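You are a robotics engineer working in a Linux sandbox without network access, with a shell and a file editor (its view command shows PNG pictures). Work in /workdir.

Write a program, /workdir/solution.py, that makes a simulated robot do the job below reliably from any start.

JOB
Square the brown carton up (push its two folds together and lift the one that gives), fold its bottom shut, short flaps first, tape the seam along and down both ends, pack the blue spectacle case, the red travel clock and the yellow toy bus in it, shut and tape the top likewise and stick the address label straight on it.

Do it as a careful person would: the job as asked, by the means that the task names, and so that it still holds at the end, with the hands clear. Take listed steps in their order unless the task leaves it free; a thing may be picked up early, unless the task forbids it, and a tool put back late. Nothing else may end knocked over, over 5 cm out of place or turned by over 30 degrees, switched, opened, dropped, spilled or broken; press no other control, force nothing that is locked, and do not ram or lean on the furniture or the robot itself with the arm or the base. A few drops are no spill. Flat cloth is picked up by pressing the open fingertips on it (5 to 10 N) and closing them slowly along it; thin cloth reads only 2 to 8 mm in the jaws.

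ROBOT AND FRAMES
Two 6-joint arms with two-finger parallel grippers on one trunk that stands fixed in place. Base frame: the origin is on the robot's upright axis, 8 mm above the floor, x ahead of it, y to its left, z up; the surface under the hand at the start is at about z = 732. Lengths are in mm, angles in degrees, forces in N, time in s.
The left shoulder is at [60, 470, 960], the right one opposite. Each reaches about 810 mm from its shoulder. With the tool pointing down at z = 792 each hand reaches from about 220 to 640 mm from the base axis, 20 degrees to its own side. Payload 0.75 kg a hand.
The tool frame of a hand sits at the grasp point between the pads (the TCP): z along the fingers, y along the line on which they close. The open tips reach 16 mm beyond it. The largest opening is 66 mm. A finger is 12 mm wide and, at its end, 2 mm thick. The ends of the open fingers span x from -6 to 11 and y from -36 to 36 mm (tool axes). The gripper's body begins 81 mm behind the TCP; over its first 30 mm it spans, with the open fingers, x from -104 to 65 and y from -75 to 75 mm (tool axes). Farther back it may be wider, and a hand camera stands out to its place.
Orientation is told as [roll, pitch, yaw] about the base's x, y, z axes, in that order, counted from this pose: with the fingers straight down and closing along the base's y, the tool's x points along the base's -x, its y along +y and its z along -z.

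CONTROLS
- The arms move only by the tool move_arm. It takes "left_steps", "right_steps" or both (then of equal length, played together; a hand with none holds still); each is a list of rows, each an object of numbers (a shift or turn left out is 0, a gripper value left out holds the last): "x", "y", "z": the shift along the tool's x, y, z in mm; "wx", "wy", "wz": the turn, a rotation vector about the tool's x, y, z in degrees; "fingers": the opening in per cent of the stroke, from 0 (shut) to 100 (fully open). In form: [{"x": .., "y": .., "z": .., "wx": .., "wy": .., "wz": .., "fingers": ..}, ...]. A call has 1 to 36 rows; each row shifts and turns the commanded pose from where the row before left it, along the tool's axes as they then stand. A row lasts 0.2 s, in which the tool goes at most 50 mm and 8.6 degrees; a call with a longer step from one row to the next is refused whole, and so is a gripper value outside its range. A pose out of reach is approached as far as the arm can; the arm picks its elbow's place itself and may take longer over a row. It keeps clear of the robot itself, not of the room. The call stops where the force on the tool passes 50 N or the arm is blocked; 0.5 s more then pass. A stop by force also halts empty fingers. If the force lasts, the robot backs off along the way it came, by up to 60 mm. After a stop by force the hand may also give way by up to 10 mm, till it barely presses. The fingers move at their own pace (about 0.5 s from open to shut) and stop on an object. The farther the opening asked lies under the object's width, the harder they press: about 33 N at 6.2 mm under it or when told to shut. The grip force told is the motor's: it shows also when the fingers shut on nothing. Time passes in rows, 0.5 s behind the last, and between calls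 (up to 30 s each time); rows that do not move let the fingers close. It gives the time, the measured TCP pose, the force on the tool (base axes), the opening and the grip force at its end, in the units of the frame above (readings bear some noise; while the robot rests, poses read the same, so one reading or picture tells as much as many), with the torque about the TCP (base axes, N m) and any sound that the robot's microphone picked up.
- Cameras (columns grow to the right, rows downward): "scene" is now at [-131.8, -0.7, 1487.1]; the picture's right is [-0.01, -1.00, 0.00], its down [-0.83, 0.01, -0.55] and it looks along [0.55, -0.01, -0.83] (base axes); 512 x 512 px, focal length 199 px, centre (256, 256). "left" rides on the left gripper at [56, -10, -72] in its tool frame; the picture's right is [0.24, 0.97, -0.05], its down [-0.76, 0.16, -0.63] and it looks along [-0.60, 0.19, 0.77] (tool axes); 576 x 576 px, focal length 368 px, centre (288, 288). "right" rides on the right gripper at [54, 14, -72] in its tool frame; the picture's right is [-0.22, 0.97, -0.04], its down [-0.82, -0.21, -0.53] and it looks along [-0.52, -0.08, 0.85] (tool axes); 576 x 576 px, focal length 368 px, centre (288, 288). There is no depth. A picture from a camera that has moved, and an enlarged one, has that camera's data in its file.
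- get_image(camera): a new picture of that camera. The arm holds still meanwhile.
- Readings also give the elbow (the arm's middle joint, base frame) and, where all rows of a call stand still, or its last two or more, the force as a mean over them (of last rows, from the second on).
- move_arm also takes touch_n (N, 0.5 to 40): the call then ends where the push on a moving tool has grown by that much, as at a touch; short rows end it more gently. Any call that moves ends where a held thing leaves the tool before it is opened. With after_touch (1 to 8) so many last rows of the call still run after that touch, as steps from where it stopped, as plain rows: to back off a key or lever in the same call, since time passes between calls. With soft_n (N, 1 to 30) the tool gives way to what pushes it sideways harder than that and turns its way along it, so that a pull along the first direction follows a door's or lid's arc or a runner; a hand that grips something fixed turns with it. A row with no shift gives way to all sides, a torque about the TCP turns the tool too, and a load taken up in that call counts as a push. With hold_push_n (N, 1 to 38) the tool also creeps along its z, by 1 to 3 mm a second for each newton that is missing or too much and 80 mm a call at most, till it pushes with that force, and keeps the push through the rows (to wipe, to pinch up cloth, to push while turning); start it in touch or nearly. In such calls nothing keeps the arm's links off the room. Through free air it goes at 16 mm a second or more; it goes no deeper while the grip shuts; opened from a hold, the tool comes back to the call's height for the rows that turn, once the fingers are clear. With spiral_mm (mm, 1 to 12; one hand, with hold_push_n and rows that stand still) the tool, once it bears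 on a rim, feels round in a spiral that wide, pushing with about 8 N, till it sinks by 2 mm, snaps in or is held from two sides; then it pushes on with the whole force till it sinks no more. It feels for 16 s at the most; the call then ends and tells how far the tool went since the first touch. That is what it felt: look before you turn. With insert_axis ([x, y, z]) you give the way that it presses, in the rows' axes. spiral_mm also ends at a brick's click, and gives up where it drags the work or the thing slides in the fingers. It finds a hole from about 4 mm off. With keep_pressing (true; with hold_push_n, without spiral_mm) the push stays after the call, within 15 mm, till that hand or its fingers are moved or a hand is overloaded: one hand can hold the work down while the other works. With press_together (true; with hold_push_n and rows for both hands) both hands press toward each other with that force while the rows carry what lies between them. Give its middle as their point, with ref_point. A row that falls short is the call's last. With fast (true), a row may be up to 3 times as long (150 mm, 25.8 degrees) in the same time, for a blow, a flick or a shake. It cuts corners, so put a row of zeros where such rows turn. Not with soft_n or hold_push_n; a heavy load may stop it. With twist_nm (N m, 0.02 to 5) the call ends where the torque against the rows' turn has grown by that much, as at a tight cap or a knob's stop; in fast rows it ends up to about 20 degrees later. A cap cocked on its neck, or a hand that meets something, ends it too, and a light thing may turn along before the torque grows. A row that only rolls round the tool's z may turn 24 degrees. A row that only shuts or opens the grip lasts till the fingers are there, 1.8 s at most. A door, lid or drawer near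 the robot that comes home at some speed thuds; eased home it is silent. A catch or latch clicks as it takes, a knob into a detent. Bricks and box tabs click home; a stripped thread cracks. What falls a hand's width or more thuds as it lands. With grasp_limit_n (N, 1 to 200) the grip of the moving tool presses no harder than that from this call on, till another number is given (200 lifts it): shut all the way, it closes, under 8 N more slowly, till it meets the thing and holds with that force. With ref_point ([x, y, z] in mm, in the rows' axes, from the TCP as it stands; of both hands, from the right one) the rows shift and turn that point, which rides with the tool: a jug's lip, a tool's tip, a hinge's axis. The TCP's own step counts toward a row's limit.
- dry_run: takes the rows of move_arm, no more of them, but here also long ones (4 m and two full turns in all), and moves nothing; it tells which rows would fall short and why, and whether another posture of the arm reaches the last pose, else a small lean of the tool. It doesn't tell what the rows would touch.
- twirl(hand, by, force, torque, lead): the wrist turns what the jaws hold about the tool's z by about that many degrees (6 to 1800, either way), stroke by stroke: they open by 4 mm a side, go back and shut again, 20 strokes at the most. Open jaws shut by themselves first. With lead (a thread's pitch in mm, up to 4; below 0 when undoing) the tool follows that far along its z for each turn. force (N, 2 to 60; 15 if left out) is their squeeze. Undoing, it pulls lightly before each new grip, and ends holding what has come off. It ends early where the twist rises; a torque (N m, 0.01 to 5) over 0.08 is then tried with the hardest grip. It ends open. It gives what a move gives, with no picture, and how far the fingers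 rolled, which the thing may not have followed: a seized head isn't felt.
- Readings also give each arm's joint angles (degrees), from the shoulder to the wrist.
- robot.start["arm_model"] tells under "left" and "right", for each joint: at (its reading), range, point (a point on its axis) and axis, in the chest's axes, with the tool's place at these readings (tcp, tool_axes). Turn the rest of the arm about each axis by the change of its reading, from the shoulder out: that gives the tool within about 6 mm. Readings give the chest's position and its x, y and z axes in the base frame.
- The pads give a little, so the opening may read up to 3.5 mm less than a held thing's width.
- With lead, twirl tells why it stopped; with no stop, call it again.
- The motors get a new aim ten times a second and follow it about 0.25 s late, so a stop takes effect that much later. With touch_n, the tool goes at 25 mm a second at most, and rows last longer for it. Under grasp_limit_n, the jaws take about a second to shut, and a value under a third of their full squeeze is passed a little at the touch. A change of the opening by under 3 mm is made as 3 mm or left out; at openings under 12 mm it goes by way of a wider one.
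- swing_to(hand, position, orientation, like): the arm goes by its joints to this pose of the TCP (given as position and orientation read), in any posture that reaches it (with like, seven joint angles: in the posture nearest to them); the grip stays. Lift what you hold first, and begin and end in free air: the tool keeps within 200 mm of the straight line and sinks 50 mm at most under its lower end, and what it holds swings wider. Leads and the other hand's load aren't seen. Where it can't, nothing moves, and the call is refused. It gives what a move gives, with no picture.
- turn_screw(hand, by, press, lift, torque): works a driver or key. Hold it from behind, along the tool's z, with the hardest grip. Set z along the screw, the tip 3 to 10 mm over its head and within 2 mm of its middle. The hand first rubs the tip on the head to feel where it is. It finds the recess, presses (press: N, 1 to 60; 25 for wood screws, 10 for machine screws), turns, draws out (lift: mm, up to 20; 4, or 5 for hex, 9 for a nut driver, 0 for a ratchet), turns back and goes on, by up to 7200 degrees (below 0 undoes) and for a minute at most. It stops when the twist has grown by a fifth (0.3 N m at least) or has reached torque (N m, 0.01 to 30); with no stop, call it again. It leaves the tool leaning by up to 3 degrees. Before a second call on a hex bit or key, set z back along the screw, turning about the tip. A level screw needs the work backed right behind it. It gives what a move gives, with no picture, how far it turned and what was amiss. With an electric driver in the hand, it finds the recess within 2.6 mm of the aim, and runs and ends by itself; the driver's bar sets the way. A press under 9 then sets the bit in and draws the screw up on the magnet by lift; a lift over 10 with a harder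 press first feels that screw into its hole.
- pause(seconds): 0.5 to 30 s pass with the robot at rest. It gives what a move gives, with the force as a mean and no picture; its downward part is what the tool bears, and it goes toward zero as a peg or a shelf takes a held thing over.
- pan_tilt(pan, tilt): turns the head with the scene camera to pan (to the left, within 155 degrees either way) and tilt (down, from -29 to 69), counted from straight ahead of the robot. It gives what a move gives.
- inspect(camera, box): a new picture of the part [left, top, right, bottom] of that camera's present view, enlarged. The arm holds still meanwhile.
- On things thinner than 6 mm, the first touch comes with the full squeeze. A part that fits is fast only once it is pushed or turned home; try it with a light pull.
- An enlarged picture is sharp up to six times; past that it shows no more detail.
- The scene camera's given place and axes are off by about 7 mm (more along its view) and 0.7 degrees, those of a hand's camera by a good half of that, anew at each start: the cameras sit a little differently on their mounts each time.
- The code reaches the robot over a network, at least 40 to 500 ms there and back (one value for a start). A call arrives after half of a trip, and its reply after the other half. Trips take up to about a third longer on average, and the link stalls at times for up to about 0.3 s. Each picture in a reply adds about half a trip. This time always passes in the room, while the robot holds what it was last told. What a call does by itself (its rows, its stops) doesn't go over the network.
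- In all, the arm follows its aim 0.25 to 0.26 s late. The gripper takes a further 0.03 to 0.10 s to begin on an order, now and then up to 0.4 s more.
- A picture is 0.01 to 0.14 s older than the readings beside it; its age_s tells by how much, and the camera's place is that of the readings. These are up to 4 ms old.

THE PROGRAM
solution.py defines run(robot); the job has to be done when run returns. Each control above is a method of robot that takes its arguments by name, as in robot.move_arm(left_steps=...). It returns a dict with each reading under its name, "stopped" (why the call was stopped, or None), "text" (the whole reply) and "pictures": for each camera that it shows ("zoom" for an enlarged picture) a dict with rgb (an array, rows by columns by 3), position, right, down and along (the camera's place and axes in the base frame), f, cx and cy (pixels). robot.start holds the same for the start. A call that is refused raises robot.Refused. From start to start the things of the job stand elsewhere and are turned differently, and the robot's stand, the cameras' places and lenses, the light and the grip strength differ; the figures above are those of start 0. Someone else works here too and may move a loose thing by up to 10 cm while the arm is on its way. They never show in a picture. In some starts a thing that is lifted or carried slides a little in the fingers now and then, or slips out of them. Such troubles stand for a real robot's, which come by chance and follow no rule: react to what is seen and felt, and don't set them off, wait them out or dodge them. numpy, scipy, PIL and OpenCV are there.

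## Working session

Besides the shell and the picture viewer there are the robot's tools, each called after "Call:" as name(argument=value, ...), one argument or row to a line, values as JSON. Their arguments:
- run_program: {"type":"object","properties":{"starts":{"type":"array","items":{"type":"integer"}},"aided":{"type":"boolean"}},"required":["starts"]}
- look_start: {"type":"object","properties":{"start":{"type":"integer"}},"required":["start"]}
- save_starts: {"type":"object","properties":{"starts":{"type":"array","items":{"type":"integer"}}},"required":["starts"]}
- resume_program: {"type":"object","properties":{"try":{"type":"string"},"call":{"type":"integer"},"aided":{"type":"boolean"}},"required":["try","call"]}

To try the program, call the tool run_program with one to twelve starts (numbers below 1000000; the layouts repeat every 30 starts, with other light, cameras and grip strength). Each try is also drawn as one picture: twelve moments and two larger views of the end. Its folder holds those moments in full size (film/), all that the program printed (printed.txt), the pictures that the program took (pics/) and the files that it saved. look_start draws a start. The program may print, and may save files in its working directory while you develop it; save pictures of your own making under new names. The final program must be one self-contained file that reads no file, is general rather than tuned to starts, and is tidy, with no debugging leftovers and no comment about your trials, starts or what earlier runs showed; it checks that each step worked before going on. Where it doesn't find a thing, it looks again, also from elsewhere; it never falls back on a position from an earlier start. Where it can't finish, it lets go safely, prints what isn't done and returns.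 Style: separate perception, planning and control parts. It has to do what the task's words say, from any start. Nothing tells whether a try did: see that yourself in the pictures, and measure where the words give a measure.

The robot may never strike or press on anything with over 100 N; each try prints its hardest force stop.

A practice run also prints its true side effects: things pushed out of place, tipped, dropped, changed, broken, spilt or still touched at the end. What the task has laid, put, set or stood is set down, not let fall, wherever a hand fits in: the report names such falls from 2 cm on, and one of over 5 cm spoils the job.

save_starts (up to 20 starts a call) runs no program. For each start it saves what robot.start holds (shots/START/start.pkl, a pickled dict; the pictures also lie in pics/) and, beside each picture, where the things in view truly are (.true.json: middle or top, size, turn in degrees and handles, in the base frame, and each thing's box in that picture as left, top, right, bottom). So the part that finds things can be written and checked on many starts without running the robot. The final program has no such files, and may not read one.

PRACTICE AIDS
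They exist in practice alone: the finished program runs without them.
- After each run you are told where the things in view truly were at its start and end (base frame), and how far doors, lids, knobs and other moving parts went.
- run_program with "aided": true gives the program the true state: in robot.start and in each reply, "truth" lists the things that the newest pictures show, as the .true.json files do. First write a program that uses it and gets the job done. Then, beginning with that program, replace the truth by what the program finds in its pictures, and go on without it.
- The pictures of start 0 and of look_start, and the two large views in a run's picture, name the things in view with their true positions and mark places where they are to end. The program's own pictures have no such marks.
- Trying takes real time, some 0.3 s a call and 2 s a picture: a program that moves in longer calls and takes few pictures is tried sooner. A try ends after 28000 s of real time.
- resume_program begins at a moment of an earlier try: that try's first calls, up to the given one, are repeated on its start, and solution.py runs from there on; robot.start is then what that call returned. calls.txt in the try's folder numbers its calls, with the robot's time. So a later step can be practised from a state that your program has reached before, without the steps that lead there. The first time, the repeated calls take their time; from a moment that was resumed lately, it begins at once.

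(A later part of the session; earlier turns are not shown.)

```bash
cd /workdir && cat src/g_scene.py && sed -n '/^class Colours/,/^class /p' src/d_match.py
```

```text
# ======================================================================================
# Perception: the whole scene
# ======================================================================================

ITEMS = (CASE, BUS, CLOCK)
# The parts of the tape's way: their x and their z in the carton's rim frame.
SEAM, LEFT_END, RIGHT_END = (steps(96, 6), [BOARD]), ([-END], range(-50, -8)), ([END], range(-46, -10))


def tape_contrast(picture, carton, xs, zs):
    """How much warmer the colour is than on the board to either side, at each point of a part of the tape's way."""
    pixels = picture.project(carton.rim.at(grid(xs, zs, (-42, -12, 0, 12, 42))[:, (0, 2, 1)]))
    across = sample(Colours(picture, carton.middle).warmth, pixels).reshape(-1, 5)
    return across[:, 1:4].max(1) - across[:, ::4].max(1)


def shows_tape(picture, carton, part):
    contrast = tape_contrast(picture, carton, *part)
    log('tape', f0(100 * np.percentile(contrast, (0, 50, 100))))
    return np.median(contrast) > 0.15 and contrast.min() > 0.07


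class Scene:
    """Where everything was last seen. `view(point, reach)` takes a picture."""

    def __init__(self, calibration, view):
        self.calibration, self.view = calibration, view
        self.things, self.carton = {}, None
        self.taken, self.gun_droops = set(), False

    @property
    def table(self):
        return self.calibration.table

    @property
    def feeder(self):
        return Box(self.things[LABEL].pose, vec(-36, -60, 0), vec(86, 60, FEEDER_HEIGHT))

    @property
    def overhang(self):
        """The label's free end, and the room that it may droop into."""
        return Box(self.things[LABEL].pose, vec(-58, -38, 48), vec(0, 38, FEEDER_HEIGHT))

    def solids(self, kind):
        """Of the table, only its front edge."""
        if kind is TABLE:
            return [self.things[TABLE].pose.at(grid(TABLE.low[:1], steps(TABLE.high[1], 50), (0, -40)))]
        return self.things[kind].solids() + ([self.feeder.corners()] if kind is LABEL else [])

    def edge_distance(self, points):
        """How far inside the table's edges each point lies."""
        return (TABLE.high - np.abs(self.things[TABLE].pose.local(points)))[..., :2].min(-1)

    def places(self, middle, reach, step):
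        places = area(vec(*middle[:2], self.table), reach, reach, step)
        return places[self.edge_distance(places) > 10]

    def fixtures(self):
        """Boxes round all that has to stay where it is, but for the gun."""
        leaflet = self.things[LEAFLET].pose
        board = Box(leaflet @ Pose(np.zeros(3), rot_y(30)), vec(-3, -213, -80), vec(150, 213, 304))
        return [board, self.feeder, self.overhang, ROBOT_PLATE, *ARM_BASES]

    def boxes(self, but=()):
        loose = self.lying(kind for kind in (GUN, *ITEMS) if kind not in but)
        return self.fixtures() + [box for thing in loose for box in thing.boxes()]

    def imagined(self, carton=None, without=None):
        """The scene with the carton elsewhere, or without an item."""
        scene = copy.copy(self)
        scene.carton, scene.taken = carton or self.carton, self.taken | {without}
        return scene

    def lying(self, kinds):
        """Those of some things that are known to lie on the table."""
        return [self.things[kind] for kind in kinds if kind in self.things and kind not in self.taken]

    def top(self, lowered=0.0):
        return Box(upright(0, 0, self.table - lowered, 0), vec(-2e3, -2e3, -500), vec(2e3, 2e3, 0))

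    def survey(self):
        """Find what is on the table; gives the name of the first thing that is missing, but for the items."""
        def find(finder, kind, places):
            thing = self._masked(finder, kind).find(kind, places)
            self.things.update({kind: thing} if thing else {})
            return thing

        self.things, self.carton, ahead = {}, None, vec(480, -170, self.table)
        whole = Finder(self.view(ahead, 860), ahead)
        whole.edges.ignore(grown(whole.picture.hidden, 8))
        for kind, offset, reach in ((LEAFLET, (160, -130, 0), (200, 380)), (TABLE, (80, -10, 0), (170, 320))):
            if not find(whole, kind, area(ahead + offset, *reach, 8)):
                return kind.name
        left, right = (Finder(self.view(point, reach), point) for point, reach in
                       zip(self.things[TABLE].pose.at([(-130, 330, 0), (-130, -200, 0)]), (400, 460)))
        for finder, kind in ((left, LABEL), (left, CASE), (left, CLOCK), (left, BUS), (right, GUN)):
            if not find(finder, kind, self.places(finder.near, 440, 6)) and kind not in ITEMS:
                return kind.name
        edges = self._masked(right, Carton).edges
        edges.ignore_grain()
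        self.carton = match_carton(edges, Carton.flat(upright(*right.near + (-30, 250, 0), -90)), 280, 60, 0, 0)
        return None if edges.quality(self.carton.lines(edges.picture))[0] > 0.17 else 'carton'

    def _masked(self, finder, sought):
        """A finder that is blind to the things that could be taken for the one sought."""
        others = set(self.things) - self.taken - {sought, sought not in ITEMS and TABLE, sought is GUN and LEAFLET}
        finder.ignore([solid for other in others for solid in self.solids(other)])
        finder.ignore(self.carton.solids() if self.carton else [])
        return finder

    def is_gone(self, kind):
        """Whether a thing's outline is missing where the hand leaves it in view."""
        thing = self.things[kind]
        finder = self._masked(Finder(self.view(thing.middle, 130 + 0.4 * thing.size[0]), thing.middle), kind)
        quality, length = finder.edges.quality(thing.lines(finder.picture))
        log('there', round(quality, 2), round(length))
        return length > 40 and quality < 0.18

    def find_in(self, picture, kind, near, reach):
        """Find a thing in a picture, within some mm of a point."""
        finder, places = self._masked(Finder(picture, near), kind), self.places(near, reach, 5)
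        found = [finder.find(each, places) for each in (GUNS if kind is GUN else [kind])]
        log('fits', [each and round(each.score, 2) for each in found])
        thing = max(filter(None, found), key=lambda each: each.score, default=None)
        if thing:
            old, alike = self.things.get(kind, thing), {CLOCK: 90, CASE: 180, BUS: 180}.get(kind, 360)
            yaw = old.pose.yaw + wrap(thing.pose.yaw - old.pose.yaw, alike)
            self.things[kind] = thing = thing._replace(pose=upright(*thing.pose.p, yaw))
        log('found', kind.name, thing and (f0(thing.middle), round(thing.pose.yaw), round(thing.score, 2)))
        return thing

    def suppose_under(self, kind, point):
        """Take a thing to have fallen from a point."""
        if kind in self.things:
            thing = self.things[kind]
            self.things[kind] = thing._replace(pose=thing.pose.shifted((point - thing.middle) * (1, 1, 0)))

    def look_for(self, kind):
        """Find a thing again: near where it was, else farther off and then in a closer picture."""
        def look(reach):
            old = self.things[kind]
            return self.find_in(self.view(old.middle, reach + 0.4 * old.size[0]), kind, old.middle, reach)

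        was, found = self.things[kind], look(130)
        if found and norm(found.middle - was.middle) < 90:
            return found
        found = (look(320) or found) and (look(60) or kind not in ITEMS and self.things[kind])
        self.things[kind] = found or was
        return found

    def look_at_gun(self, guess):
        """The pose of the gun in the hand, where it can turn about the jaws and slide between them."""
        def build(v):
            turned = guess @ Pose(GUN_GRIP + v[:3], from_rotvec(v[3:])) @ upright(*-GUN_GRIP, 0)
            return Thing(GUN.face, turned, np.ones(3), 0)

        def judge(v, level):
            return finder.score(build(v), level) - ((v / (90, 20, 60, 20, 400, 60)) ** 2).sum()

        middle = guess.at((200, 0, 30))
        finder = Finder(self.view(middle, 230), middle)
        starts = [(judge(v, 0), *v) for v in grid(steps(10, 10), [0], steps(6, 6), [0], steps(48, 3), steps(6, 6))]
        values, score = max((climb(judge, start, (4, 3, 4, 3, 3, 2)) for start in distinct(starts, 3, 8)),
                            key=lambda fit: fit[1])
        log('gun', f1(values), round(score, 2))
        return build(values).pose if score > 0.6 else None

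    def _paper(self, picture, near):
        """The mask of what shows of the leaflet, whose drawings of cartons are not to be taken for the real one."""
        scale, leaflet = picture.scale(near), picture.cover(self.things[LEAFLET].solids())
        return grown(grown(leaflet & (Colours(picture, near).pale > 0.7), 40 * scale), -46 * scale)

    def _is_carton(self, edges, carton, guess):
        """A shut carton shows few edges. They will do if it is just where it is expected, or if its tape shows."""
        quality, length = edges.quality(carton.lines(edges.picture))
        expected = np.all(np.less(carton.base.gap(guess.base), (12, 6)))
        possible = min(Blocks(self.fixtures()).gaps(carton.outline()).min(), self.edge_distance(carton.middle)) > -20
        known = carton.shut and (expected or np.median(tape_contrast(edges.picture, carton, *SEAM)) > 0.2)
        return possible and quality > (0.05 if known else 0.17) and length > 450

    def look_at_carton(self, guess, shear=10, bend=0, shapes=()):
        """Find the carton near a guess, else farther from it; of several possible shapes, the one that fits best."""
        for reach, turn in ((119, 32), (252, 64)):
            picture = self.view(guess.middle, 160 + reach)
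            edges = Edges(picture, guess.middle)
            edges.ignore(self._paper(picture, guess.middle))
            edges.ignore_grain()
            fits = sorted((match_carton(edges, shape, reach, turn, shear, 0) for shape in shapes),
                          key=lambda fit: -edges.total(fit.lines(picture).counted_once(picture), 1))
            for fit in fits[:2] or [guess]:
                carton = match_carton(edges, fit, reach, turn, shear, 0 if fit.shut else bend)
                if self._is_carton(edges, carton, guess):
                    self.carton = carton
                    return carton
        return None

    def seam_is_taped(self):
        """Whether there is tape along the seam and down the left end."""
        picture = self.view(self.carton.middle, 180)
        return all(shows_tape(picture, self.carton, part) for part in (SEAM, LEFT_END))

    def is_packed(self, kind):
        """Whether an item was last over the open carton, and its colour shows inside."""
        carton = self.carton
        if carton.box.distance(self.things[kind].middle) > 30:
            return False
        picture = self.view(carton.middle, 180)
        colours = Colours(picture, carton.middle)
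        inside = picture.project(carton.base.at(grid(steps(100, 3), steps(66, 3), (50,))))
        patch = grid(steps(50, 10), [0], (-30, -20, -10))
        walls = picture.project(np.vstack([carton.hinge(k).at(patch) for k in range(4)]))
        board = np.percentile(sample(colours.yellowness, walls), 80)
        shown = {CASE: sample(colours.blue, inside) > 0.3, CLOCK: sample(colours.red, inside) > 0.9,
                 BUS: sample(colours.yellowness, inside) > board + 0.27}
        log('packed', [int(v.sum()) for v in shown.values()])
        return shown[kind].sum() > 35

    def look_at_label(self, guess):
        """The label's pose on the carton's top, or None. It is told by the part that no fingers hold up."""
        flat_part = Kind(LABEL.name, [grid((-15, LABEL_LENGTH / 2), (-LABEL_WIDTH / 2, LABEL_WIDTH / 2), (0,))],
                         {'pale': grid((-5, 20, 50), (-32, 32), (0,))}, guess.yaw + steps(40, 8), 0.7)
        label = Finder(self.view(guess.p, 180), guess.p).find(flat_part, area(guess.at((21, 0, 0)), 45, 45, 5))
        log('label', label and (f1(guess.local(label.pose.p)), round(label.pose.yaw - guess.yaw, 1), round(label.score, 2)))
        return label and label.pose


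class Colours:
    """Soft masks of some colours, judged against the surroundings of a point."""

    def __init__(self, picture, near):
        level = np.log(cv2.GaussianBlur(picture.rgb.astype(np.float32), (0, 0), 1.0) + 12)
        red, warm = level[..., 0] - level[..., 1], level[..., 0] - level[..., 2]
        bright = level.max(2)
        nearby = np.ones((int(44 * picture.scale(near)) | 1,) * 2, np.uint8)
        brightest = cv2.dilate(bright, nearby)
        table = picture.cover([area(near + (50, 0, 0), 150, 150, 150)]) & ~picture.hidden
        self.red = np.clip((red - np.median(red[table]) - 0.15) / 0.35, 0, 1)
        self.warmth, self.yellowness = warm, level[..., 1] - level[..., 2]
        rosy = red - self.yellowness
        pink = np.clip((rosy - np.median(rosy[table]) - 0.12) / 0.2, 0, 1) * np.clip((red - 0.2) / 0.2, 0, 1)
        self.glossy_red = np.maximum(self.red, pink)
        self.blue = np.clip((-warm - 0.05) / 0.3, 0, 1)
        self.glossy_blue = cv2.dilate(self.blue, nearby) * np.clip((np.median(warm[table]) - warm) / 0.25, 0, 1)
        self.dark = np.clip((brightest - bright - 0.2) / 0.4, 0, 1)
        self.warm = np.clip(warm / 0.2, 0, 1) * (1 - self.dark)
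        self.pale = np.clip(2 - 2.5 * np.abs(warm) / max(np.median(warm[table]), 0.5), 0, 1) * (1 - self.dark)
        self.amber = np.clip((self.yellowness - np.median(self.yellowness[table])) / 0.3, 0, 1)
```

```bash
cd /workdir && cat src/n_hands.py && cat src/m_control.py
```

```text
def persistent(step):
    """Make a step begin anew after a mishap, a few times over."""
    @functools.wraps(step)
    def attempts(worker, *arguments):
        for tries_left in range(11, -1, -1):
            try:
                return step(worker, *arguments)
            except Mishap as mishap:
                if not tries_left:
                    raise Trouble(str(mishap)) from None
                print(f'Once more, since {mishap}.')
                worker.back_off()
    return attempts


class Worker:
    """The skills that the steps of the job share: going about safely, and looking again."""

    HEAD = (-15, 53)

    def __init__(self, robot):
        self.rig = Rig(robot)
        self.arms = self.rig.arms
        self.scene = Scene(self.rig.calibration, self.rig.view)
        self.held, self.stood_back = {}, False

    def gap_to_other(self, side, pose, width):
        arm = self.arms[side]
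        room = Room(side, self.arms[OTHER[side]].boxes(), arm.width if width is None else width, arm.load)
        return room.gaps(arm.inverse(pose)).min()

    def travel(self, side, pose, width=None):
        """Take a hand through free air to a pose."""
        arm, scene = self.arms[side], self.scene
        if self.gap_to_other(side, pose, width) < 5 and not self.arms[OTHER[side]].push.any():
            self.park(OTHER[side])
        for _ in range(3):
            boxes = scene.boxes() + [scene.top()] + self.arms[OTHER[side]].boxes()
            boxes += [] if Carton in scene.taken else [scene.carton.box]
            path = Room(side, boxes, max(arm.width, width or 0), arm.load).route(arm.q, pose)
            arrived = self.rig.move(**{side: [Goal(step, width) for step in path]})
            self.check_hold(side)
            if arrived and (not arm.sure or norm(arm.shortfall) > 5):
                self.rig.swing(side, pose)
            if arrived and arm.sure:
                return
        raise Trouble(f'the {side} hand does not get to its place')

    def travel_both(self, goals):
        for side in sorted(goals, key=lambda side: -self.gap_to_other(side, *goals[side][:2])):
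            self.travel(side, *goals[side][:2])

    def shift(self, shifts, width=None, **options):
        """Move hands straight by so much from where they are meant to be."""
        return self.rig.move(**options, **{side: Goal(self.arms[side].aim.shifted(shift), width)
                                           for side, shift in shifts.items()})

    def set_down(self, side, pose, slide):
        """Lower a load till the table takes it over; it may have slid in the jaws by up to so many mm."""
        arm = self.arms[side]
        shortfall, force = np.clip(arm.shortfall[2], -3, 0), arm.force[2]
        for height in np.arange(slide, -5, -5):
            moved = self.rig.move(step=6, **{side: pose.shifted(height * UP)})
            if not moved or shortfall - arm.shortfall[2] > (3 if arm.force[2] > force + 3 else 7):
                break

    def withdraw(self, side, height):
        self.rig.move(step=15, **{side: raised(side, self.arms[side].aim, height)})

    def back_off(self):
        """Raise the hands that are at the carton."""
        box = self.scene.carton.box
        for side, arm in reversed(self.arms.items()):
            lowest = arm.pose.at(arm.load.contact)
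            if box.distance(lowest) < 25:
                self.rig.move(step=10, **{side: Goal()})
                self.withdraw(side, box.corners()[:, 2].max() + 40 - lowest[2])

    def park(self, *sides):
        for side in sides:
            if self.arms[side].pose.gap(PARKED[side])[0] > 20:
                self.travel(side, PARKED[side])

    def from_elsewhere(self, look, free_hands=()):
        """Repeat a look till it finds something: with the hands out of the way, then with the head turned."""
        found = look()
        self.stood_back = not found
        if not found:
            self.park(*free_hands)
            found = look()
        if not found:
            for pan in (14, -14):
                self.rig.turn_head(self.HEAD[0] + pan, self.HEAD[1])
                found = found or look()
            self.rig.turn_head(*self.HEAD)
        return found

    def peek_for(self, side, kind):
        """Look for a thing with a hand's camera: where it was, and along the robot's own front."""
        scene = self.scene
        spots = [thing.middle for thing in scene.lying([kind])]
        for spot in spots + [vec(210, SIDES[side] * y, scene.table) for y in (350, 150, -50)]:
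            plan = plan_peek(scene, side, spot)
            if plan:
                self.travel(side, plan.option[0], WIDEST)
                if scene.find_in(self.rig.hand_view(side), kind, spot, 160):
                    return scene.things[kind]
        raise Trouble(f'the {kind.name} is nowhere to be seen')

    def find(self, kind):
        side = 'right' if kind is GUN else 'left'
        self.park(side)
        thing = self.from_elsewhere(lambda: self.scene.look_for(kind), SIDES)
        return thing or self.peek_for(side, kind)

    def find_carton(self, guess, free_hands=SIDES, **latitude):
        self.scene.carton = guess
        carton = self.from_elsewhere(lambda: self.scene.look_at_carton(guess, **latitude), free_hands)
        if not carton:
            raise Trouble('the carton is not to be seen in the shape that it should have')
        return carton

    def check_unmoved(self, seen, planned):
        """Make sure that the last look left both a thing and the hands where they were expected."""
        moved, turned = seen.gap(planned)
        if moved > 10 or turned > 8 or self.stood_back:
            raise Mishap('a thing is not where it was')

    def survey(self):
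        if not self.from_elsewhere(lambda: self.scene.survey() is None):
            raise Trouble(f'the {self.scene.survey() or "table"} is nowhere to be seen')
        for kind in ITEMS:
            if kind not in self.scene.things:
                self.peek_for('left', kind)

    def drag(self, side, way):
        """Slide something over the table under the shut fingers. Their push is kept even, or they would wedge."""
        def advance(share):
            nonlocal push, rise
            moved = self.rig.move(**{side: Goal(way[1].toward(way[-2], share).shifted(rise * UP), None, push)})
            excess = arm.force[2] - DRAG_PUSH
            push = np.clip(push + vec(*0.25 * (arm.shortfall - offset)[:2], 0.3 * excess), -12, 12)
            rise = np.clip(rise + 0.1 * excess, -12, 12)
            return moved

        self.travel(side, way[0], 0)
        self.rig.move(step=8, **{side: way[1]})
        arm, push, rise = self.arms[side], -4 * UP, 0.0
        offset = arm.shortfall
        for _ in range(10):
            if not advance(0) or abs(arm.force[2] - DRAG_PUSH) < 3.5:
                break
        count = int(way[1].gap(way[-2])[0] / 10) + 2
        for share in np.minimum(np.arange(1, count + 3) / count, 1):
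            if not advance(share):
                break
        self.rig.move(step=10, **{side: [arm.pose.shifted(3 * UP), arm.pose.shifted(28 * UP)]})

    def grasp(self, side, what, load, width):
        """Shut the jaws on a thing of about some width."""
        self.rig.grip(**{side: 0})
        self.held[side] = what, width
        self.scene.taken.add(what)
        self.check_hold(side)
        self.arms[side].load = load

    def check_hold(self, side):
        if side in self.held:
            arm, (what, width) = self.arms[side], self.held[side]
            if not 0.7 * width - 1.5 < arm.width < max(1.15 * width + 2, 10):
                self.scene.suppose_under(what, arm.pose.at(arm.load.centre))
                self.release(side, WIDEST)
                raise Mishap(f'the {side} hand has missed or lost what it was to hold')

    def release(self, side, width):
        self.arms[side].load = NO_LOAD
        self.scene.taken.discard(self.held.pop(side)[0])
        self.rig.move(rest=1, **{side: Goal()})
        self.rig.grip(**{side: width})

    def straddle(self, side, kind, pose, width):
        """Bring the open fingers down on either side of a thing. They feel their way, lest they tip and wedge it."""
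        def sinks_to(goal):
            return self.rig.move(step=8, touch_n=15, **{side: goal}) and self.arms[side].shortfall[2] > -6

        self.travel(side, from_above(pose)[0], width)
        if self.scene.is_gone(kind):
            raise Mishap(f'the {kind.name} is not where it was')
        for aside in (0, 5, -5):
            beside = pose.shifted(aside * pose.R[:, 1])
            if aside:
                self.rig.move(step=8, **{side: [self.arms[side].pose.shifted(10 * UP), from_above(beside)[0]]})
            if sinks_to(beside.shifted(11 * UP)) and sinks_to(beside):
                return
        self.withdraw(side, 80)
        raise Mishap(f'a finger came down on the {kind.name}')

    def pick_up(self, thing, grasp):
        """Take an item in the left hand."""
        self.scene.things[thing.kind] = thing
        pose = thing.pose @ grasp
        self.straddle('left', thing.kind, pose, WIDEST)
        self.grasp('left', thing.kind, Load.held_by(pose, [thing.box], ITEM_WEIGHT), thing.size[1])
        self.shift({'left': 50 * UP}, step=12)
        self.check_hold('left')

    def put_down(self, thing, place, grasp):
        self.travel('left', (place @ grasp).shifted(30 * UP))
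        self.set_down('left', place @ grasp, 9)
        self.release('left', WIDEST)
        self.scene.things[thing.kind] = thing._replace(pose=place)
        self.withdraw('left', 60)
        self.find(thing.kind)

    def pull_nearer(self, thing):
        """Slide an item to where it can be picked up, or put aside another one that hinders this."""
        scene, plan = self.scene, plan_pull(self.scene, thing)
        if plan:
            moved, way = plan.option
            self.drag('left', way)
            scene.things[thing.kind] = moved
            return
        for other in scene.lying(ITEMS):
            if plan_pull(scene.imagined(without=other.kind), thing) and plan_aside(scene, other):
                return self.put_aside(other.kind)
        raise Trouble(f'the {thing.kind.name} is out of reach')

    @persistent
    def put_aside(self, kind, site=None):
        """Bring an item to a free place on the left, within easy reach also once the carton is at a site."""
        thing = self.find(kind)
        plan = site and plan_aside(self.scene, thing, while_packing(self.scene, site)) or plan_aside(self.scene, thing)
        if not plan:
            self.pull_nearer(thing)
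            raise Mishap(f'the {kind.name} had to be pulled nearer')
        grasp, place = plan.option
        self.pick_up(thing, grasp)
        self.put_down(thing, place, grasp)

    def clear_site(self, options, slacks):
        """Choose among some places for the carton, and put aside the items that are in the way there."""
        for _ in range(5):
            place, in_the_way = choose_place(self.scene, options, slacks).needed
            in_the_way += hemmed_in(self.scene, place)
            log('site', f0([*place.base.p[:2], place.base.yaw]), *[k.name.split()[1] for k in in_the_way])
            if not in_the_way:
                return place
            self.put_aside(in_the_way[0], place)
        return best_of(options, least(functools.partial(slacks, boxes=self.scene.boxes()))).needed

    def show_fingers(self):
        """Show the fingertips to the head's camera in several postures."""
        seen = dict.fromkeys(SIDES, 0)
        for pair in SHOWN:
            poses = {side: tip_pose(place[:3], tool_axes(*place[3:])) for side, place in zip(SIDES, pair)}
            poses = {side: pose for side, pose in poses.items()
                     if Room(side, self.scene.boxes()).gaps(self.arms[side].inverse(pose)).min() > 25}
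            if len(poses) < 2 or min(seen.values()) >= 5:
                continue
            self.travel_both({side: Goal(pose, WIDEST) for side, pose in poses.items()})
            left, right = (arm.tip for arm in self.arms.values())
            picture = self.rig.raw_view((left + right) / 2, norm(left - right) / 2 + 100)
            for side, arm in self.arms.items():
                seen[side] += self.rig.calibration.see_fingers(picture, side, arm.q_read, arm.width)
        if min(seen.values()) < 2:
            raise Trouble('the fingertips are not to be seen')
        self.rig.calibration.solve()

    def touch_table(self, side, near):
        arm, plan = self.arms[side], plan_touch(self.scene, side, near)
        if not plan:
            return
        pose, first = plan.option[0], 8 if self.rig.calibration.touches else 28
        self.travel(side, pose.shifted(75 * UP), 0)
        if self.rig.move(step=5, touch_n=15, **{side: pose.shifted(first * UP)}):
            for height in range(first - 4, -60, -4):
                before = arm.tip[2]
                if not self.rig.move(**{side: pose.shifted(height * UP)}):
                    break
                if arm.force[2] > 20 or (before - arm.tip[2] < 1.5 and arm.shortfall[2] < -3.5):
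                    self.rig.calibration.touch(side, arm.q_read)
                    break
        self.rig.move(**{side: pose.shifted(75 * UP)})

    def get_ready(self):
        """Find the things, and bring camera, arms and table into one frame."""
        for side in SIDES:
            self.rig.swing(side, PARKED[side])
        self.rig.turn_head(*self.HEAD)
        self.survey()
        self.show_fingers()
        for side, places in (('right', ((380, -40), (330, -480))), ('left', ((330, 260), (340, 0)))):
            for near in places:
                self.touch_table(side, near)
            self.park(side)
        if not self.rig.calibration.touches:
            raise Trouble('the table is not to be felt')
        self.survey()


# ======================================================================================
# Control
# ======================================================================================

class Arm(Kinematics):
    """What is known of one arm: its readings, where it is meant to be, and the command that holds it there."""

    def __init__(self, side, calibration, reply):
        super().__init__(side)
        self.calibration, self.load = calibration, NO_LOAD
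        self.read(reply)
        self.forget_command()
        self.opening = self.width

    def read(self, reply):
        turn = Rotation.from_euler('xyz', reply[self.side + '_orientation'], degrees=True).as_matrix()
        reading = Pose(vec(*reply[self.side + '_position']), turn @ TOOL_DOWN)
        self.q_read = self.inverse(reading, np.delete(reply[self.side + '_joint angles'], 2))
        self.width = reply[self.side + '_gripper_width']
        self.force = vec(*reply[self.side + '_force'])

    def forget_command(self):
        """After a stop the command is only roughly known, till the next swing sets it anew."""
        self.command, self.sure = self.forward(self.q_read), False
        self.q_aim, self.moving, self.push = self.q_read, np.zeros(6), NO_PUSH

    @property
    def zeros(self):
        return self.calibration.joints(self.side)

    @property
    def q(self):
        return self.q_read + self.zeros

    @property
    def pose(self):
        return self.forward(self.q)

    @property
    def tip(self):
        return self.pose.at(TIP)

    @property
    def aim(self):
        return self.forward(self.q_aim + self.zeros)

    @property
    def shortfall(self):
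        """The way from the fingertips to where they are meant to be."""
        return self.aim.at(TIP) - self.tip

    def solids(self):
        return hand_solids(self.pose, self.width) + [link.corners() for link in self.links(self.q)]

    def boxes(self):
        return hand_boxes(self.pose) + self.links(self.q) + self.load.placed(self.pose)

    def command_for(self, pose, push, moving):
        q = self.inverse(pose, self.q_aim) - self.zeros
        return self.forward(q + self.lead(q, moving, push, self.load))

    def next_row(self, pose, width, push):
        q = self.inverse(pose, self.q_aim) - self.zeros
        self.moving = np.clip(self.moving + (q - self.q_aim) / 0.15, -1, 1)
        command = self.command_for(pose, push, self.moving)
        step = self.command.inverse() @ command
        shift, turn = step.p, to_rotvec(step.R)
        shift, turn = shift / max(1.0, norm(shift) / 49), turn / max(1.0, norm(turn) / 8.4)
        self.command, self.q_aim, self.push = self.command @ Pose(shift, from_rotvec(turn)), q, push
        row = dict(zip(('x', 'y', 'z', 'wx', 'wy', 'wz'), np.round((*shift, *turn), 4).tolist()))
        if width is not None:
            self.opening, row['fingers'] = width, float(np.clip(100 * width / WIDEST, 0, 100))
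        return row


class Rig:
    """The robot's controls, with the sag and the friction of the soft joints allowed for."""

    def __init__(self, robot):
        self.robot = robot
        self.calibration = Calibration()
        self.arms = {side: Arm(side, self.calibration, robot.start) for side in SIDES}
        self.wide_view = None
        self.heard = []

    def _take(self, reply):
        for arm in self.arms.values():
            arm.read(reply)
        self.heard += re.findall(r'\w+', ' '.join(re.findall(r'heard: (.*)', reply['text'])))
        return reply

    def _rows(self, goals, step, turn):
        """Rows that take the hands through their goals side by side."""
        rows = {side: [] for side in goals}
        for index in range(max(map(len, goals.values()))):
            legs, count = [], 1
            for side, own in goals.items():
                arm, goal = self.arms[side], own[min(index, len(own) - 1)]
                end = goal._replace(pose=goal.pose or arm.aim)
                legs.append((arm, Goal(arm.aim, arm.opening, arm.push), end))
                distance, angle = arm.command.gap(arm.command_for(end.pose, end.push, arm.moving))
                count = max(count, int(np.ceil(max(distance / step, angle / turn))))
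            for share in np.arange(1, count + 1) / count:
                for arm, start, end in legs:
                    rows[arm.side].append(arm.next_row(*start.toward(end, share)))
        return rows

    def move(self, step=36.0, turn=7.0, rest=0, **orders):
        """Lead one hand or both (left=..., right=...) through poses or goals; False if that was stopped.

        Other orders are passed on to the robot."""
        goals = {side: as_goals(orders.pop(side)) for side in SIDES if side in orders}
        rows = {side: own + [{'x': 0.0}] * rest for side, own in self._rows(goals, step, turn).items()}
        for first in range(0, len(next(iter(rows.values()))), 36):
            part = {side + '_steps': own[first:first + 36] for side, own in rows.items()}
            reply = self._take(self.robot.move_arm(**part, **orders))
            if reply['stopped']:
                for side in SIDES if 'measured one' in reply['stopped'] else goals:
                    self.arms[side].forget_command()
                return False
            for side in goals:
                self.arms[side].sure &= side + ' hand out of reach' not in reply['text'] and 'hold_push_n' not in orders
        return True

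    def grip(self, **widths):
        """Set the jaws of one hand or both, with the arms at rest."""
        return self.move(rest=2, **{side: Goal(None, width, self.arms[side].push) for side, width in widths.items()})

    def swing(self, side, pose):
        """Go to a pose in free air by the robot's own means, which also sets the command anew."""
        arm = self.arms[side]
        q = arm.inverse(pose) - arm.zeros
        moving = np.clip(q - arm.q_read, -1, 1)
        command = arm.forward(q + arm.lead(q, moving, NO_PUSH, arm.load))
        orientation = Rotation.from_matrix(command.R @ TOOL_DOWN).as_euler('xyz', degrees=True)
        try:
            reply = self._take(self.robot.swing_to(hand=side, position=command.p.tolist(),
                                                   orientation=orientation.tolist(), like=np.insert(q, 2, 0).tolist()))
        except self.robot.Refused:
            return False
        arm.forget_command()
        if not reply['stopped']:
            arm.command, arm.sure, arm.q_aim, arm.moving = command, True, q, moving
        return arm.sure

    def turn_head(self, pan, tilt):
        self._take(self.robot.pan_tilt(pan=pan, tilt=tilt))
        self._take(self.robot.pause(seconds=0.5))
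        self.wide_view = Picture.from_reply(self.robot.get_image(camera='scene')['pictures']['scene'])

    def raw_view(self, point, reach):
        """An enlarged picture of what lies within some mm of a point, with the camera as it is told."""
        size = self.wide_view.rgb.shape[0]
        half = int(np.clip(reach * self.wide_view.scale(point), 30, size / 2))
        left, top = np.clip(self.wide_view.project(point).astype(int) - half, 0, size - 2 * half).tolist()
        reply = self.robot.inspect(camera='scene', box=[left, top, left + 2 * half, top + 2 * half])
        return Picture.from_reply(reply['pictures']['zoom'])

    def view(self, point, reach):
        """The same with the calibrated camera, and the mask of what the robot itself hides."""
        picture = self.raw_view(point, reach).corrected(self.calibration.camera)
        solids = [solid for arm in self.arms.values() for solid in arm.solids()]
        picture.hidden = picture.cover(solids + TRUNK_SOLIDS, 1 + 4 * picture.scale(point))
        return picture

    def hand_view(self, side):
        """A picture from a hand's camera, likewise."""
        arm, picture = self.arms[side], Picture.from_reply(self.robot.get_image(camera=side)['pictures'][side])
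        picture.camera = arm.pose @ arm.forward(arm.q_read).inverse() @ picture.camera
        picture.hidden = picture.cover(hand_solids(arm.pose, arm.width)[:2] + TRUNK_SOLIDS, 15)
        return picture
```

```bash
cd /workdir && sed -n '/Planning: taping/,$p' src/j_plan_flaps.py; grep -n "^# Planning" src/j_plan_flaps.py; cat src/z_dev.py | head -104; cat tmp/x.py; cat dev/sub.py
```

```text
2:# Planning: folding, taping and carrying


# ------------------------------------------------------------------ development harness
import pickle, json, base64, time, sys, zlib
from PIL import Image
LOG=open('log.txt','w',buffering=1)
def f1(v): return np.round(np.asarray(v, float), 1).tolist()
def f0(v): return np.round(np.asarray(v, float)).astype(int).tolist()
_print=print
def log(*a): _print(*a,file=LOG)
def print(*a): log('PRINT',*a); _print(*a)
def plain(o):
    return pickle.dumps(o)
class Spy:
    def __init__(s,robot,n=0):
        s.r=robot; s.n=n; s.start=robot.start; s.Refused=robot.Refused; s.T={}; s.t=robot.start.get('clock',0); s.fresh={}
    def __getattr__(s,name):
        def call(**k):
            try: r=getattr(s.r,name)(**k)
            except s.Refused as e:
                s.n+=1; log(f'#{s.n} REFUSED',name,e); raise
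            s.n+=1; s.t=r.get('clock',s.t)
            t=r.get('truth') or []
            if r.get('pictures'):
                s.fresh={x['name']:x for x in (t['things'] if isinstance(t,dict) else t)}; s.T.update(s.fresh)
            extra=[l for l in r['text'].split('\n') if 'reach' in l or 'heard' in l]
            if r['stopped'] or extra: log(f'#{s.n} !!',name,(r['stopped'] or '')[:150],[e[:170] for e in extra])
            return r
        return call
def short(n): return ''.join(w[0] for w in n.split()[2:])
def truth_line(T):
    c=T.get('brown carton',{})
    return ' '.join(f"{short(n)}={t['now']:.0f}" for n,t in sorted(T.items()) if 'now' in t and abs(t['now'])>1.5)+f" {c.get('centre','')} {c.get('yaw','')} {c.get('tilt','')}"
def save_pic(rig,p,tag):
    name=f'p{rig.robot.n:03d}_{tag}'
    Image.fromarray(p.rgb).save(name+'.png')
    pickle.dump(dict(cam=tuple(p.camera),f=p.focal,c=p.centre,hidden=np.packbits(p.hidden) if getattr(p,'hidden',None) is not None else None,truth=rig.robot.fresh,table=rig.calibration.table,errors=rig.calibration.errors,
        arms={h:(a.q_read,a.width) for h,a in rig.arms.items()}),open(name+'.pkl','wb'))
_raw,_view,_move=Rig.raw_view,Rig.view,Rig.move
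def _raw2(s,*a):
    p=_raw(s,*a)
    if sys._getframe(1).f_code.co_name!='view': save_pic(s,p,'raw')
    return p
def _view2(s,*a):
    dump(JOB,s.robot.n)
    p=_view(s,*a); f=sys._getframe(1); tag=f.f_code.co_name.strip('<>_'); save_pic(s,p,tag); log(f'#{s.robot.n} t={s.robot.t:.0f} view {tag}<{f.f_back.f_code.co_name}',truth_line(s.robot.fresh)); return p
def _move2(s,*a,**k):
    ok=_move(s,*a,**k); f=sys._getframe(1)
    if f.f_code.co_name in ('grip','shift'): f=f.f_back
    if f.f_code.co_name!='travel' or max(norm(x.shortfall) for h,x in s.arms.items() if h in k)>8:
        log(f'#{s.robot.n} {f.f_code.co_name}',*[f"{h[0].upper()} {f0(x.tip)} sf{f0(x.shortfall)} F{f0(x.force)} w{x.width:.0f}".replace(', ',',') for h,x in s.arms.items() if h in k])
    return ok
_hv=Rig.hand_view
def _hv2(s,side):
    dump(JOB,s.robot.n); p=_hv(s,side); save_pic(s,p,'hand'); log(f'#{s.robot.n} hand view'); return p
Rig.hand_view=_hv2
_view2.__name__='view'
Rig.raw_view,Rig.view,Rig.move=_raw2,_view2,_move2

class _P(pickle.Pickler):
    def persistent_id(s,o):
        if isinstance(o,Spy): return 'robot'
        if isinstance(o,Kind) or (isinstance(o,type) and globals().get(o.__name__) is o): return next(k for k,v in globals().items() if v is o)
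class _U(pickle.Unpickler):
    def persistent_load(s,k): return s.spy if k=='robot' else globals()[k]
def dump(job,name):
    job.rig.wide_view.rgb=job.rig.wide_view.rgb[:,:1]*0
    with open(f'cp_{name}.pkl','wb') as f: _P(f).dump((job.rig.robot.n,job.__dict__))
def checkpoint(job,name):
    dump(job,name)
    log(f'== {name} done #{job.rig.robot.n} t={job.rig.robot.t:.0f}')
_look=Scene.look_at_carton; _quality=Edges.quality
def _quality2(s,l):
    r=_quality(s,l); s.last=r; Edges.last=r; return r
def _look2(s,*a,**k):
    c=_look(s,*a,**k); pickle.dump([[tuple(x.base),*x[1:]] for x in (a[0],c or a[0])]+[{n:v for n,v in k.items() if n!='shapes'}],open(f'p{s.view.__self__.robot.n:03d}.fit','wb'))
    log('  carton q=%.2f len=%.0f'%Edges.last,*((f0(c.panels()[0].corners().mean(0)),'yaw %.1f corner %.1f'%(c.base.yaw,c.corner),f0(c.flaps)) if c else ('NONE',))); return c
Scene.look_at_carton=_look2; Edges.quality=_quality2
def run(robot):
    import io, traceback
    global JOB
    spy=Spy(robot); job=JOB=Job(spy)
    if STATE:
        loaded=[]
        for st in STATE:
            u=_U(io.BytesIO(zlib.decompress(base64.b64decode(st)))); u.spy=spy; loaded.append(u.load())
        spy.n,d=min(loaded,key=lambda x:sum(np.abs(x[1]['arms'][h].q_read-job.arms[h].q_read).sum()+np.abs(x[1]['arms'][h].force-job.arms[h].force).sum()*.01 for h in SIDES)); job.__dict__.update(d); log('resumed at',spy.n)
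        for a in job.arms.values(): a.__dict__.setdefault('opening',a.width)
        job.scene.__dict__.setdefault('gun_droops',False)
    for name in DEV_STEPS:
        try: (getattr(job,name) if hasattr(job,name) else lambda: globals()[name](job))()
        except Exception as e:
            log(traceback.format_exc()); print('FAILED',name,f'#{spy.n}',repr(e)[:150]); break
        checkpoint(job,name)
def PEEP(job):
    job.rig.view(job.scene.carton.middle+60*UP,230)
def peeping(*names):
    m=Rig.move
    def move(s,*a,**k):
        ok=_move(s,*a,**k); f=sys._getframe(1)
        if f.f_code.co_name!='travel': log(f'#{s.robot.n} {f.f_code.co_name}',*[f"{h[0].upper()} {f0(x.tip)} sf{f0(x.shortfall)} F{f0(x.force)} w{x.width:.0f}".replace(', ',',') for h,x in s.arms.items() if h in k])
        if f.f_code.co_name in names: PEEP(JOB)
        return ok
    Rig.move=move
def _trial(self): self.find_gun()
Job.trial=_trial
def sub(f,a,b,n=1):
    import glob
    f=glob.glob('/workdir/src/'+f+'*')[0]; s=open(f).read(); assert s.count(a)>=1 and (n==0 or s.count(a)==n),(f,s.count(a),a); open(f,'w').write(s.replace(a,b))
def between(f,a,b,new):
    import glob
    f=glob.glob('/workdir/src/'+f+'*')[0]; s=open(f).read(); i=s.index(a); j=s.index(b,i+1) if b else len(s); open(f,'w').write(s[:i]+new+s[j:])
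```

```bash
cd /workdir && grep -n "^def \|^class \|^[A-Z_, ]* = " src/j_plan_flaps.py | sed -n '1,200p' | tr '\n' ';' | cut -c1-3000; echo; sed -n '/^def gun_grasp/,/^def taping_slacks/p' src/j_plan_flaps.py; sed -n '/^def taping_slacks/,/^$/p' src/j_plan_flaps.py
```

```text
5:SHORT_FLAPS = {'left': LEFT, 'right': RIGHT};6:LONG_FLAPS = {'left': BACK, 'right': FRONT};7:PINCH_DEPTH = 27.0;8:HOLD = 19.0                         # the force with which a hand holds the carton down;9:HALF_SHUT = 58.0                    # where a short flap rests that has been pushed in but not pinched;10:SPREAD, FOLDED = -38.0, 47.0        # where the long flaps rest for packing, and once they have been folded down;13:def inward(frame, side):;18:class Flap:;50:def over_short_flap(carton, side):;56:def over_long_flap(carton, side, leans, cants):;62:def plan_shearing(carton, boxes, beyond):;81:def plan_short_flaps(carton, boxes, pinching=SIDES):;97:def plan_one_short_flap(carton, boxes, side):;108:def long_strokes(carton, side, along=0.0):;116:def in_turn(plan, carton, holder):;126:def plan_long_flaps(carton, boxes):;133:def plan_first_long_flap(carton, boxes, holder):;151:def plan_spreading(carton, boxes):;162:def pressing(spot, axes, width, push, height=60):;166:def plan_seam_hold(carton, boxes):;173:def plan_side_hold(carton, boxes):;180:GUN_WEIGHT, CARTON_WEIGHT, ITEM_WEIGHT = 4.7, 1.0, 0.8;181:GUN_LEANS = (38, 35)    # of the fingers on the handle, for the wrist to follow the whole seam;182:DROOPED = 58            # the lean at which the handle meets the hand, if the grip is too weak for the gun's weight;185:def gun_grasp(lean=GUN_LEANS[0]):;190:def gun_load(grasp):;195:class Track(namedtuple('Track', 'x z normal pitch off', defaults=[0.0])):;200:    FORCES = {90: 7.0, 0: 11.0, -90: 9.0};201: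    GIVE = 4.0      # of carton and jaws under these forces;229:BESIDE_RIGHT_END = Track(END, -10, 90, 6, 45);230:ONTO_RIGHT_END = [Track(END, -56, 90, 6, off) for off in (30, 8)];232:UP_AND_OVER = [[Track(END, -56, 90, 6), Track(END, -39, 90, 6)],;237:ON_AND_DOWN = [[Track(15, BOARD, 0, 0), Track(-35, BOARD, 0, -14)],;241:CUTS = [Track(-END, -58, -90, pitch) for pitch in (-34, -26)]      # tilted back, the gun sets its blade on the tape;242:BACK_OVER = [Track(-END, -54, -90, -36, 16), Track(-END, 15, -90, -34, 20), Track(-END - 15, BOARD, 0, -26, 35),;246:def taping_slack(carton, boxes, seat):;252:def plan_gun_halt(scene, seat):;260:def plan_end_view(carton, boxes):;266:def site_slacks(scene, carton, boxes):;278:def taping_slacks(scene, carton, boxes):;289:def closing_slacks(scene, carton, boxes):;296:def plan_towing(carton, site, boxes):;313:TWISTS = (9, -9);316:class Squeeze(namedtuple('Squeeze', 'frame axes')):;336:def squeezing_axes(side):;350:def pivots(carton, site):;360:def plan_squeeze(frames, boxes, twists=()):;381:def plan_carrying(carton, site, boxes):;

def gun_grasp(lean=GUN_LEANS[0]):
    """The tool in the gun's frame."""
    return Pose(GUN_GRIP, tool_axes(0, lean, 180))


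def gun_load(grasp):
    boxes = Thing(GUN, upright(0, 0, 0, 0), np.ones(3), 0).boxes()
    return Load.held_by(grasp, boxes, GUN_WEIGHT, ROLLER)


class Track(namedtuple('Track', 'x z normal pitch off', defaults=[0.0])):
    """A point of the tape's way in the carton's rim frame, the tilt of the surface there and that of the gun.

    The roller presses on the point, or stands off it by so much."""

    FORCES = {90: 7.0, 0: 11.0, -90: 9.0}
    GIVE = 4.0      # of carton and jaws under these forces

    def gun(self, carton):
        axes = rot_y(self.pitch) @ np.column_stack([-UP, EX, -EY])
        roller = vec(self.x, 0, self.z) + (ROLLER_RADIUS + self.off) * rot_y(self.normal) @ UP
        return carton.rim @ Pose(roller - axes @ ROLLER, axes)

    def inward(self, carton):
        return -carton.rim.R @ rot_y(self.normal) @ UP

    def goal(self, carton, seat, effort=1.0):
        """The goal for the right hand, given the tool's pose in the gun's frame."""
        force = 0.0 if self.off else effort * self.FORCES[self.normal]
        return Goal(self.gun(carton) @ seat, None, force * self.inward(carton))

    def sunk(self, carton, gun):
        """How much deeper than it can be the roller seems to be, for a pose that the gun is thought to have."""
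        return (gun.at(ROLLER) - self.gun(carton).at(ROLLER)) @ self.inward(carton) - self.GIVE

    def felt(self, carton, gun):
        """That pose put right. At an end wall, the gun has most likely turned in the jaws."""
        if self.normal:
            lever = gun.R @ np.cross(UP, ROLLER - GUN_GRIP) @ self.inward(carton)
            turn = -0.7 * np.degrees(self.sunk(carton, gun) / lever)
            gun = gun @ upright(*GUN_GRIP, turn) @ upright(*-GUN_GRIP, 0)
        return gun.shifted(-self.sunk(carton, gun) * self.inward(carton))


BESIDE_RIGHT_END = Track(END, -10, 90, 6, 45)
ONTO_RIGHT_END = [Track(END, -56, 90, 6, off) for off in (30, 8)]
# The tape's way, in stretches that are each long enough for the tape to be heard coming off the roll.
UP_AND_OVER = [[Track(END, -56, 90, 6), Track(END, -39, 90, 6)],
               [Track(END, -39, 90, 6), Track(END, -10, 90, 6)],
               [Track(END, 24, 90, 6), Track(END - 13, BOARD, 0, 3, 7), Track(END - 13, BOARD, 0, 3),
                Track(60, BOARD, 0, 1)],
               [Track(60, BOARD, 0, 1), Track(15, BOARD, 0, 0)]]
ON_AND_DOWN = [[Track(15, BOARD, 0, 0), Track(-35, BOARD, 0, -14)],
               [Track(-35, BOARD, 0, -14), Track(-85, BOARD, 0, -30)],
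               [Track(-END - 20, BOARD, 0, -44), Track(-END, -14, -90, -52), Track(-END, -33, -90, -52)],
               [Track(-END, -33, -90, -52), Track(-END, -58, -90, -52)]]
CUTS = [Track(-END, -58, -90, pitch) for pitch in (-34, -26)]      # tilted back, the gun sets its blade on the tape
BACK_OVER = [Track(-END, -54, -90, -36, 16), Track(-END, 15, -90, -34, 20), Track(-END - 15, BOARD, 0, -26, 35),
             Track(0, BOARD, 0, 0, 30), Track(END + 45, BOARD, 0, 6, 20)]


def taping_slack(carton, boxes, seat):
    ends = [stretch[-1] for stretch in UP_AND_OVER + ON_AND_DOWN]
    tracks = [ONTO_RIGHT_END[0], UP_AND_OVER[0][0], *ends, CUTS[-1], *BACK_OVER[:3]]
    return Room('right', boxes, 26, gun_load(seat)).slack([track.goal(carton, seat) for track in tracks])


def plan_gun_halt(scene, seat):
    """A pose in the open between the carton and the gun's place, with the hand upright and the roller low."""
    room = Room('right', scene.boxes(but=[GUN]) + [scene.carton.box, scene.top()], 26, gun_load(seat))
    axes = rot_z(-90) @ rot_y(GUN_LEANS[0])
    return room.choose((scene.carton.base @ Pose(vec(END + x, y, 60) - axes @ ROLLER, axes) @ seat
                        for x, y in around((110, 150, 190), (-110, -70, -30))), 25)


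def plan_end_view(carton, boxes):
    """A pose from which the right hand's camera sees the end wall that the head's camera cannot."""
    return Room('right', boxes).choose(carton.rim @ tip_pose((END + off, 0, 25), tool_axes(180, lean))
                                       for off, lean in around((70, 45), (25, 35)))


def site_slacks(scene, carton, boxes):
    """What has to hold for the carton to be set down at a new place, and taken up again.

    At need, one corner may jut out a little."""
    if carton.base is not scene.carton.base:
        points = carton.outline()
        yield scene.edge_distance(points[points[:, 2] < carton.base.p[2] + 10]).min() / 50 + 0.7
        yield Blocks(boxes).gaps(points).min() / 18 - 0.2
        yield scene.overhang.distance(points).min() / 25 - 0.3
    yield (1 if carton.lying else 2) * plan_squeeze(pivots(carton, carton._replace(lying=False))[:1], boxes).slack


def taping_slacks(scene, carton, boxes):
def taping_slacks(scene, carton, boxes):
    """What has to hold for the carton to be taped where it stands, with the gun's face in view, and taken away."""
    yield (heading(BESIDE_RIGHT_END.gun(carton).at(ROLLER) - EYE) - carton.base.yaw) / 8 - 0.25
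    yield from site_slacks(scene, carton, boxes)
    yield taping_slack(carton, boxes, gun_grasp())
    if scene.gun_droops or carton.base is not scene.carton.base:
        yield 2 * taping_slack(carton, boxes, gun_grasp(DROOPED))
    yield plan_seam_hold(carton, boxes).slack
    yield plan_side_hold(carton, boxes).slack
```

```bash
cd /workdir && ls runs/144_start216 | head; grep -n "" runs/144_start216/calls.txt | sed -n '150,230p' | cut -c1-200; cat runs/144_start216/printed.txt
```

```text
calls.txt
film
film.png
pics
printed.txt
solution.py
150:150 369.9 s move_arm
151:151 371.3 s move_arm
152:152 374.0 s move_arm
153:153 378.8 s move_arm
154:154 383.8 s move_arm
155:155 383.8 s inspect
156:156 393.8 s move_arm
157:157 398.2 s move_arm
158:158 398.3 s inspect
159:159 400.9 s move_arm
160:160 401.9 s move_arm
161:161 402.6 s move_arm
162:162 404.0 s move_arm
163:163 404.9 s move_arm
164:164 405.7 s move_arm
165:165 406.4 s move_arm
166:166 407.9 s move_arm
167:167 409.1 s move_arm
168:168 410.0 s move_arm
169:169 411.2 s move_arm
170:170 412.5 s move_arm
171:171 415.6 s move_arm
172:172 420.2 s move_arm
173:173 425.7 s move_arm
174:174 425.8 s inspect
175:175 429.7 s inspect
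176:176 438.4 s move_arm
177:177 438.4 s inspect
178:178 441.2 s move_arm
179:179 442.1 s move_arm
180:180 443.5 s move_arm
181:181 444.6 s move_arm
182:182 450.4 s move_arm
183:183 451.2 s swing_to
184:184 451.3 s inspect
185:185 459.1 s move_arm
186:186 459.9 s swing_to
187:187 459.9 s inspect
188:188 462.0 s move_arm
189:189 465.8 s move_arm
190:190 467.5 s move_arm
191:191 470.1 s move_arm
192:192 471.8 s move_arm
193:193 476.8 s move_arm
194:194 479.1 s move_arm
195:195 480.9 s move_arm
196:196 485.4 s move_arm
197:197 488.5 s move_arm
198:198 492.4 s move_arm
199:199 496.9 s move_arm
200:200 502.7 s move_arm
201:201 504.8 s move_arm
202:202 506.6 s move_arm
203:203 506.6 s inspect
204:204 515.7 s move_arm
205:205 518.4 s move_arm
206:206 526.2 s move_arm
207:207 532.8 s move_arm
208:208 537.9 s move_arm
209:209 539.9 s move_arm
210:210 540.9 s move_arm
211:211 542.2 s move_arm
212:212 544.0 s move_arm
213:213 548.4 s move_arm
214:214 555.0 s move_arm
215:215 555.0 s inspect
216:216 557.0 s inspect
217:217 558.5 s inspect
218:218 562.3 s inspect
219:219 563.8 s inspect
220:220 568.8 s pan_tilt
221:221 569.8 s pause
222:222 569.9 s get_image
223:223 569.9 s inspect
224:224 571.5 s inspect
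225:225 576.8 s pan_tilt
226:226 577.8 s pause
227:227 577.9 s get_image
228:228 578.0 s inspect
229:229 579.4 s inspect
230:230 584.5 s pan_tilt
Stopped, since the carton is not to be seen in the shape that it should have. Not done: taping the bottom; turning it over; spreading its top flaps; packing the spectacle case, the toy bus and the travel clock; folding the top shut; taping the top; sticking the address label on.
```

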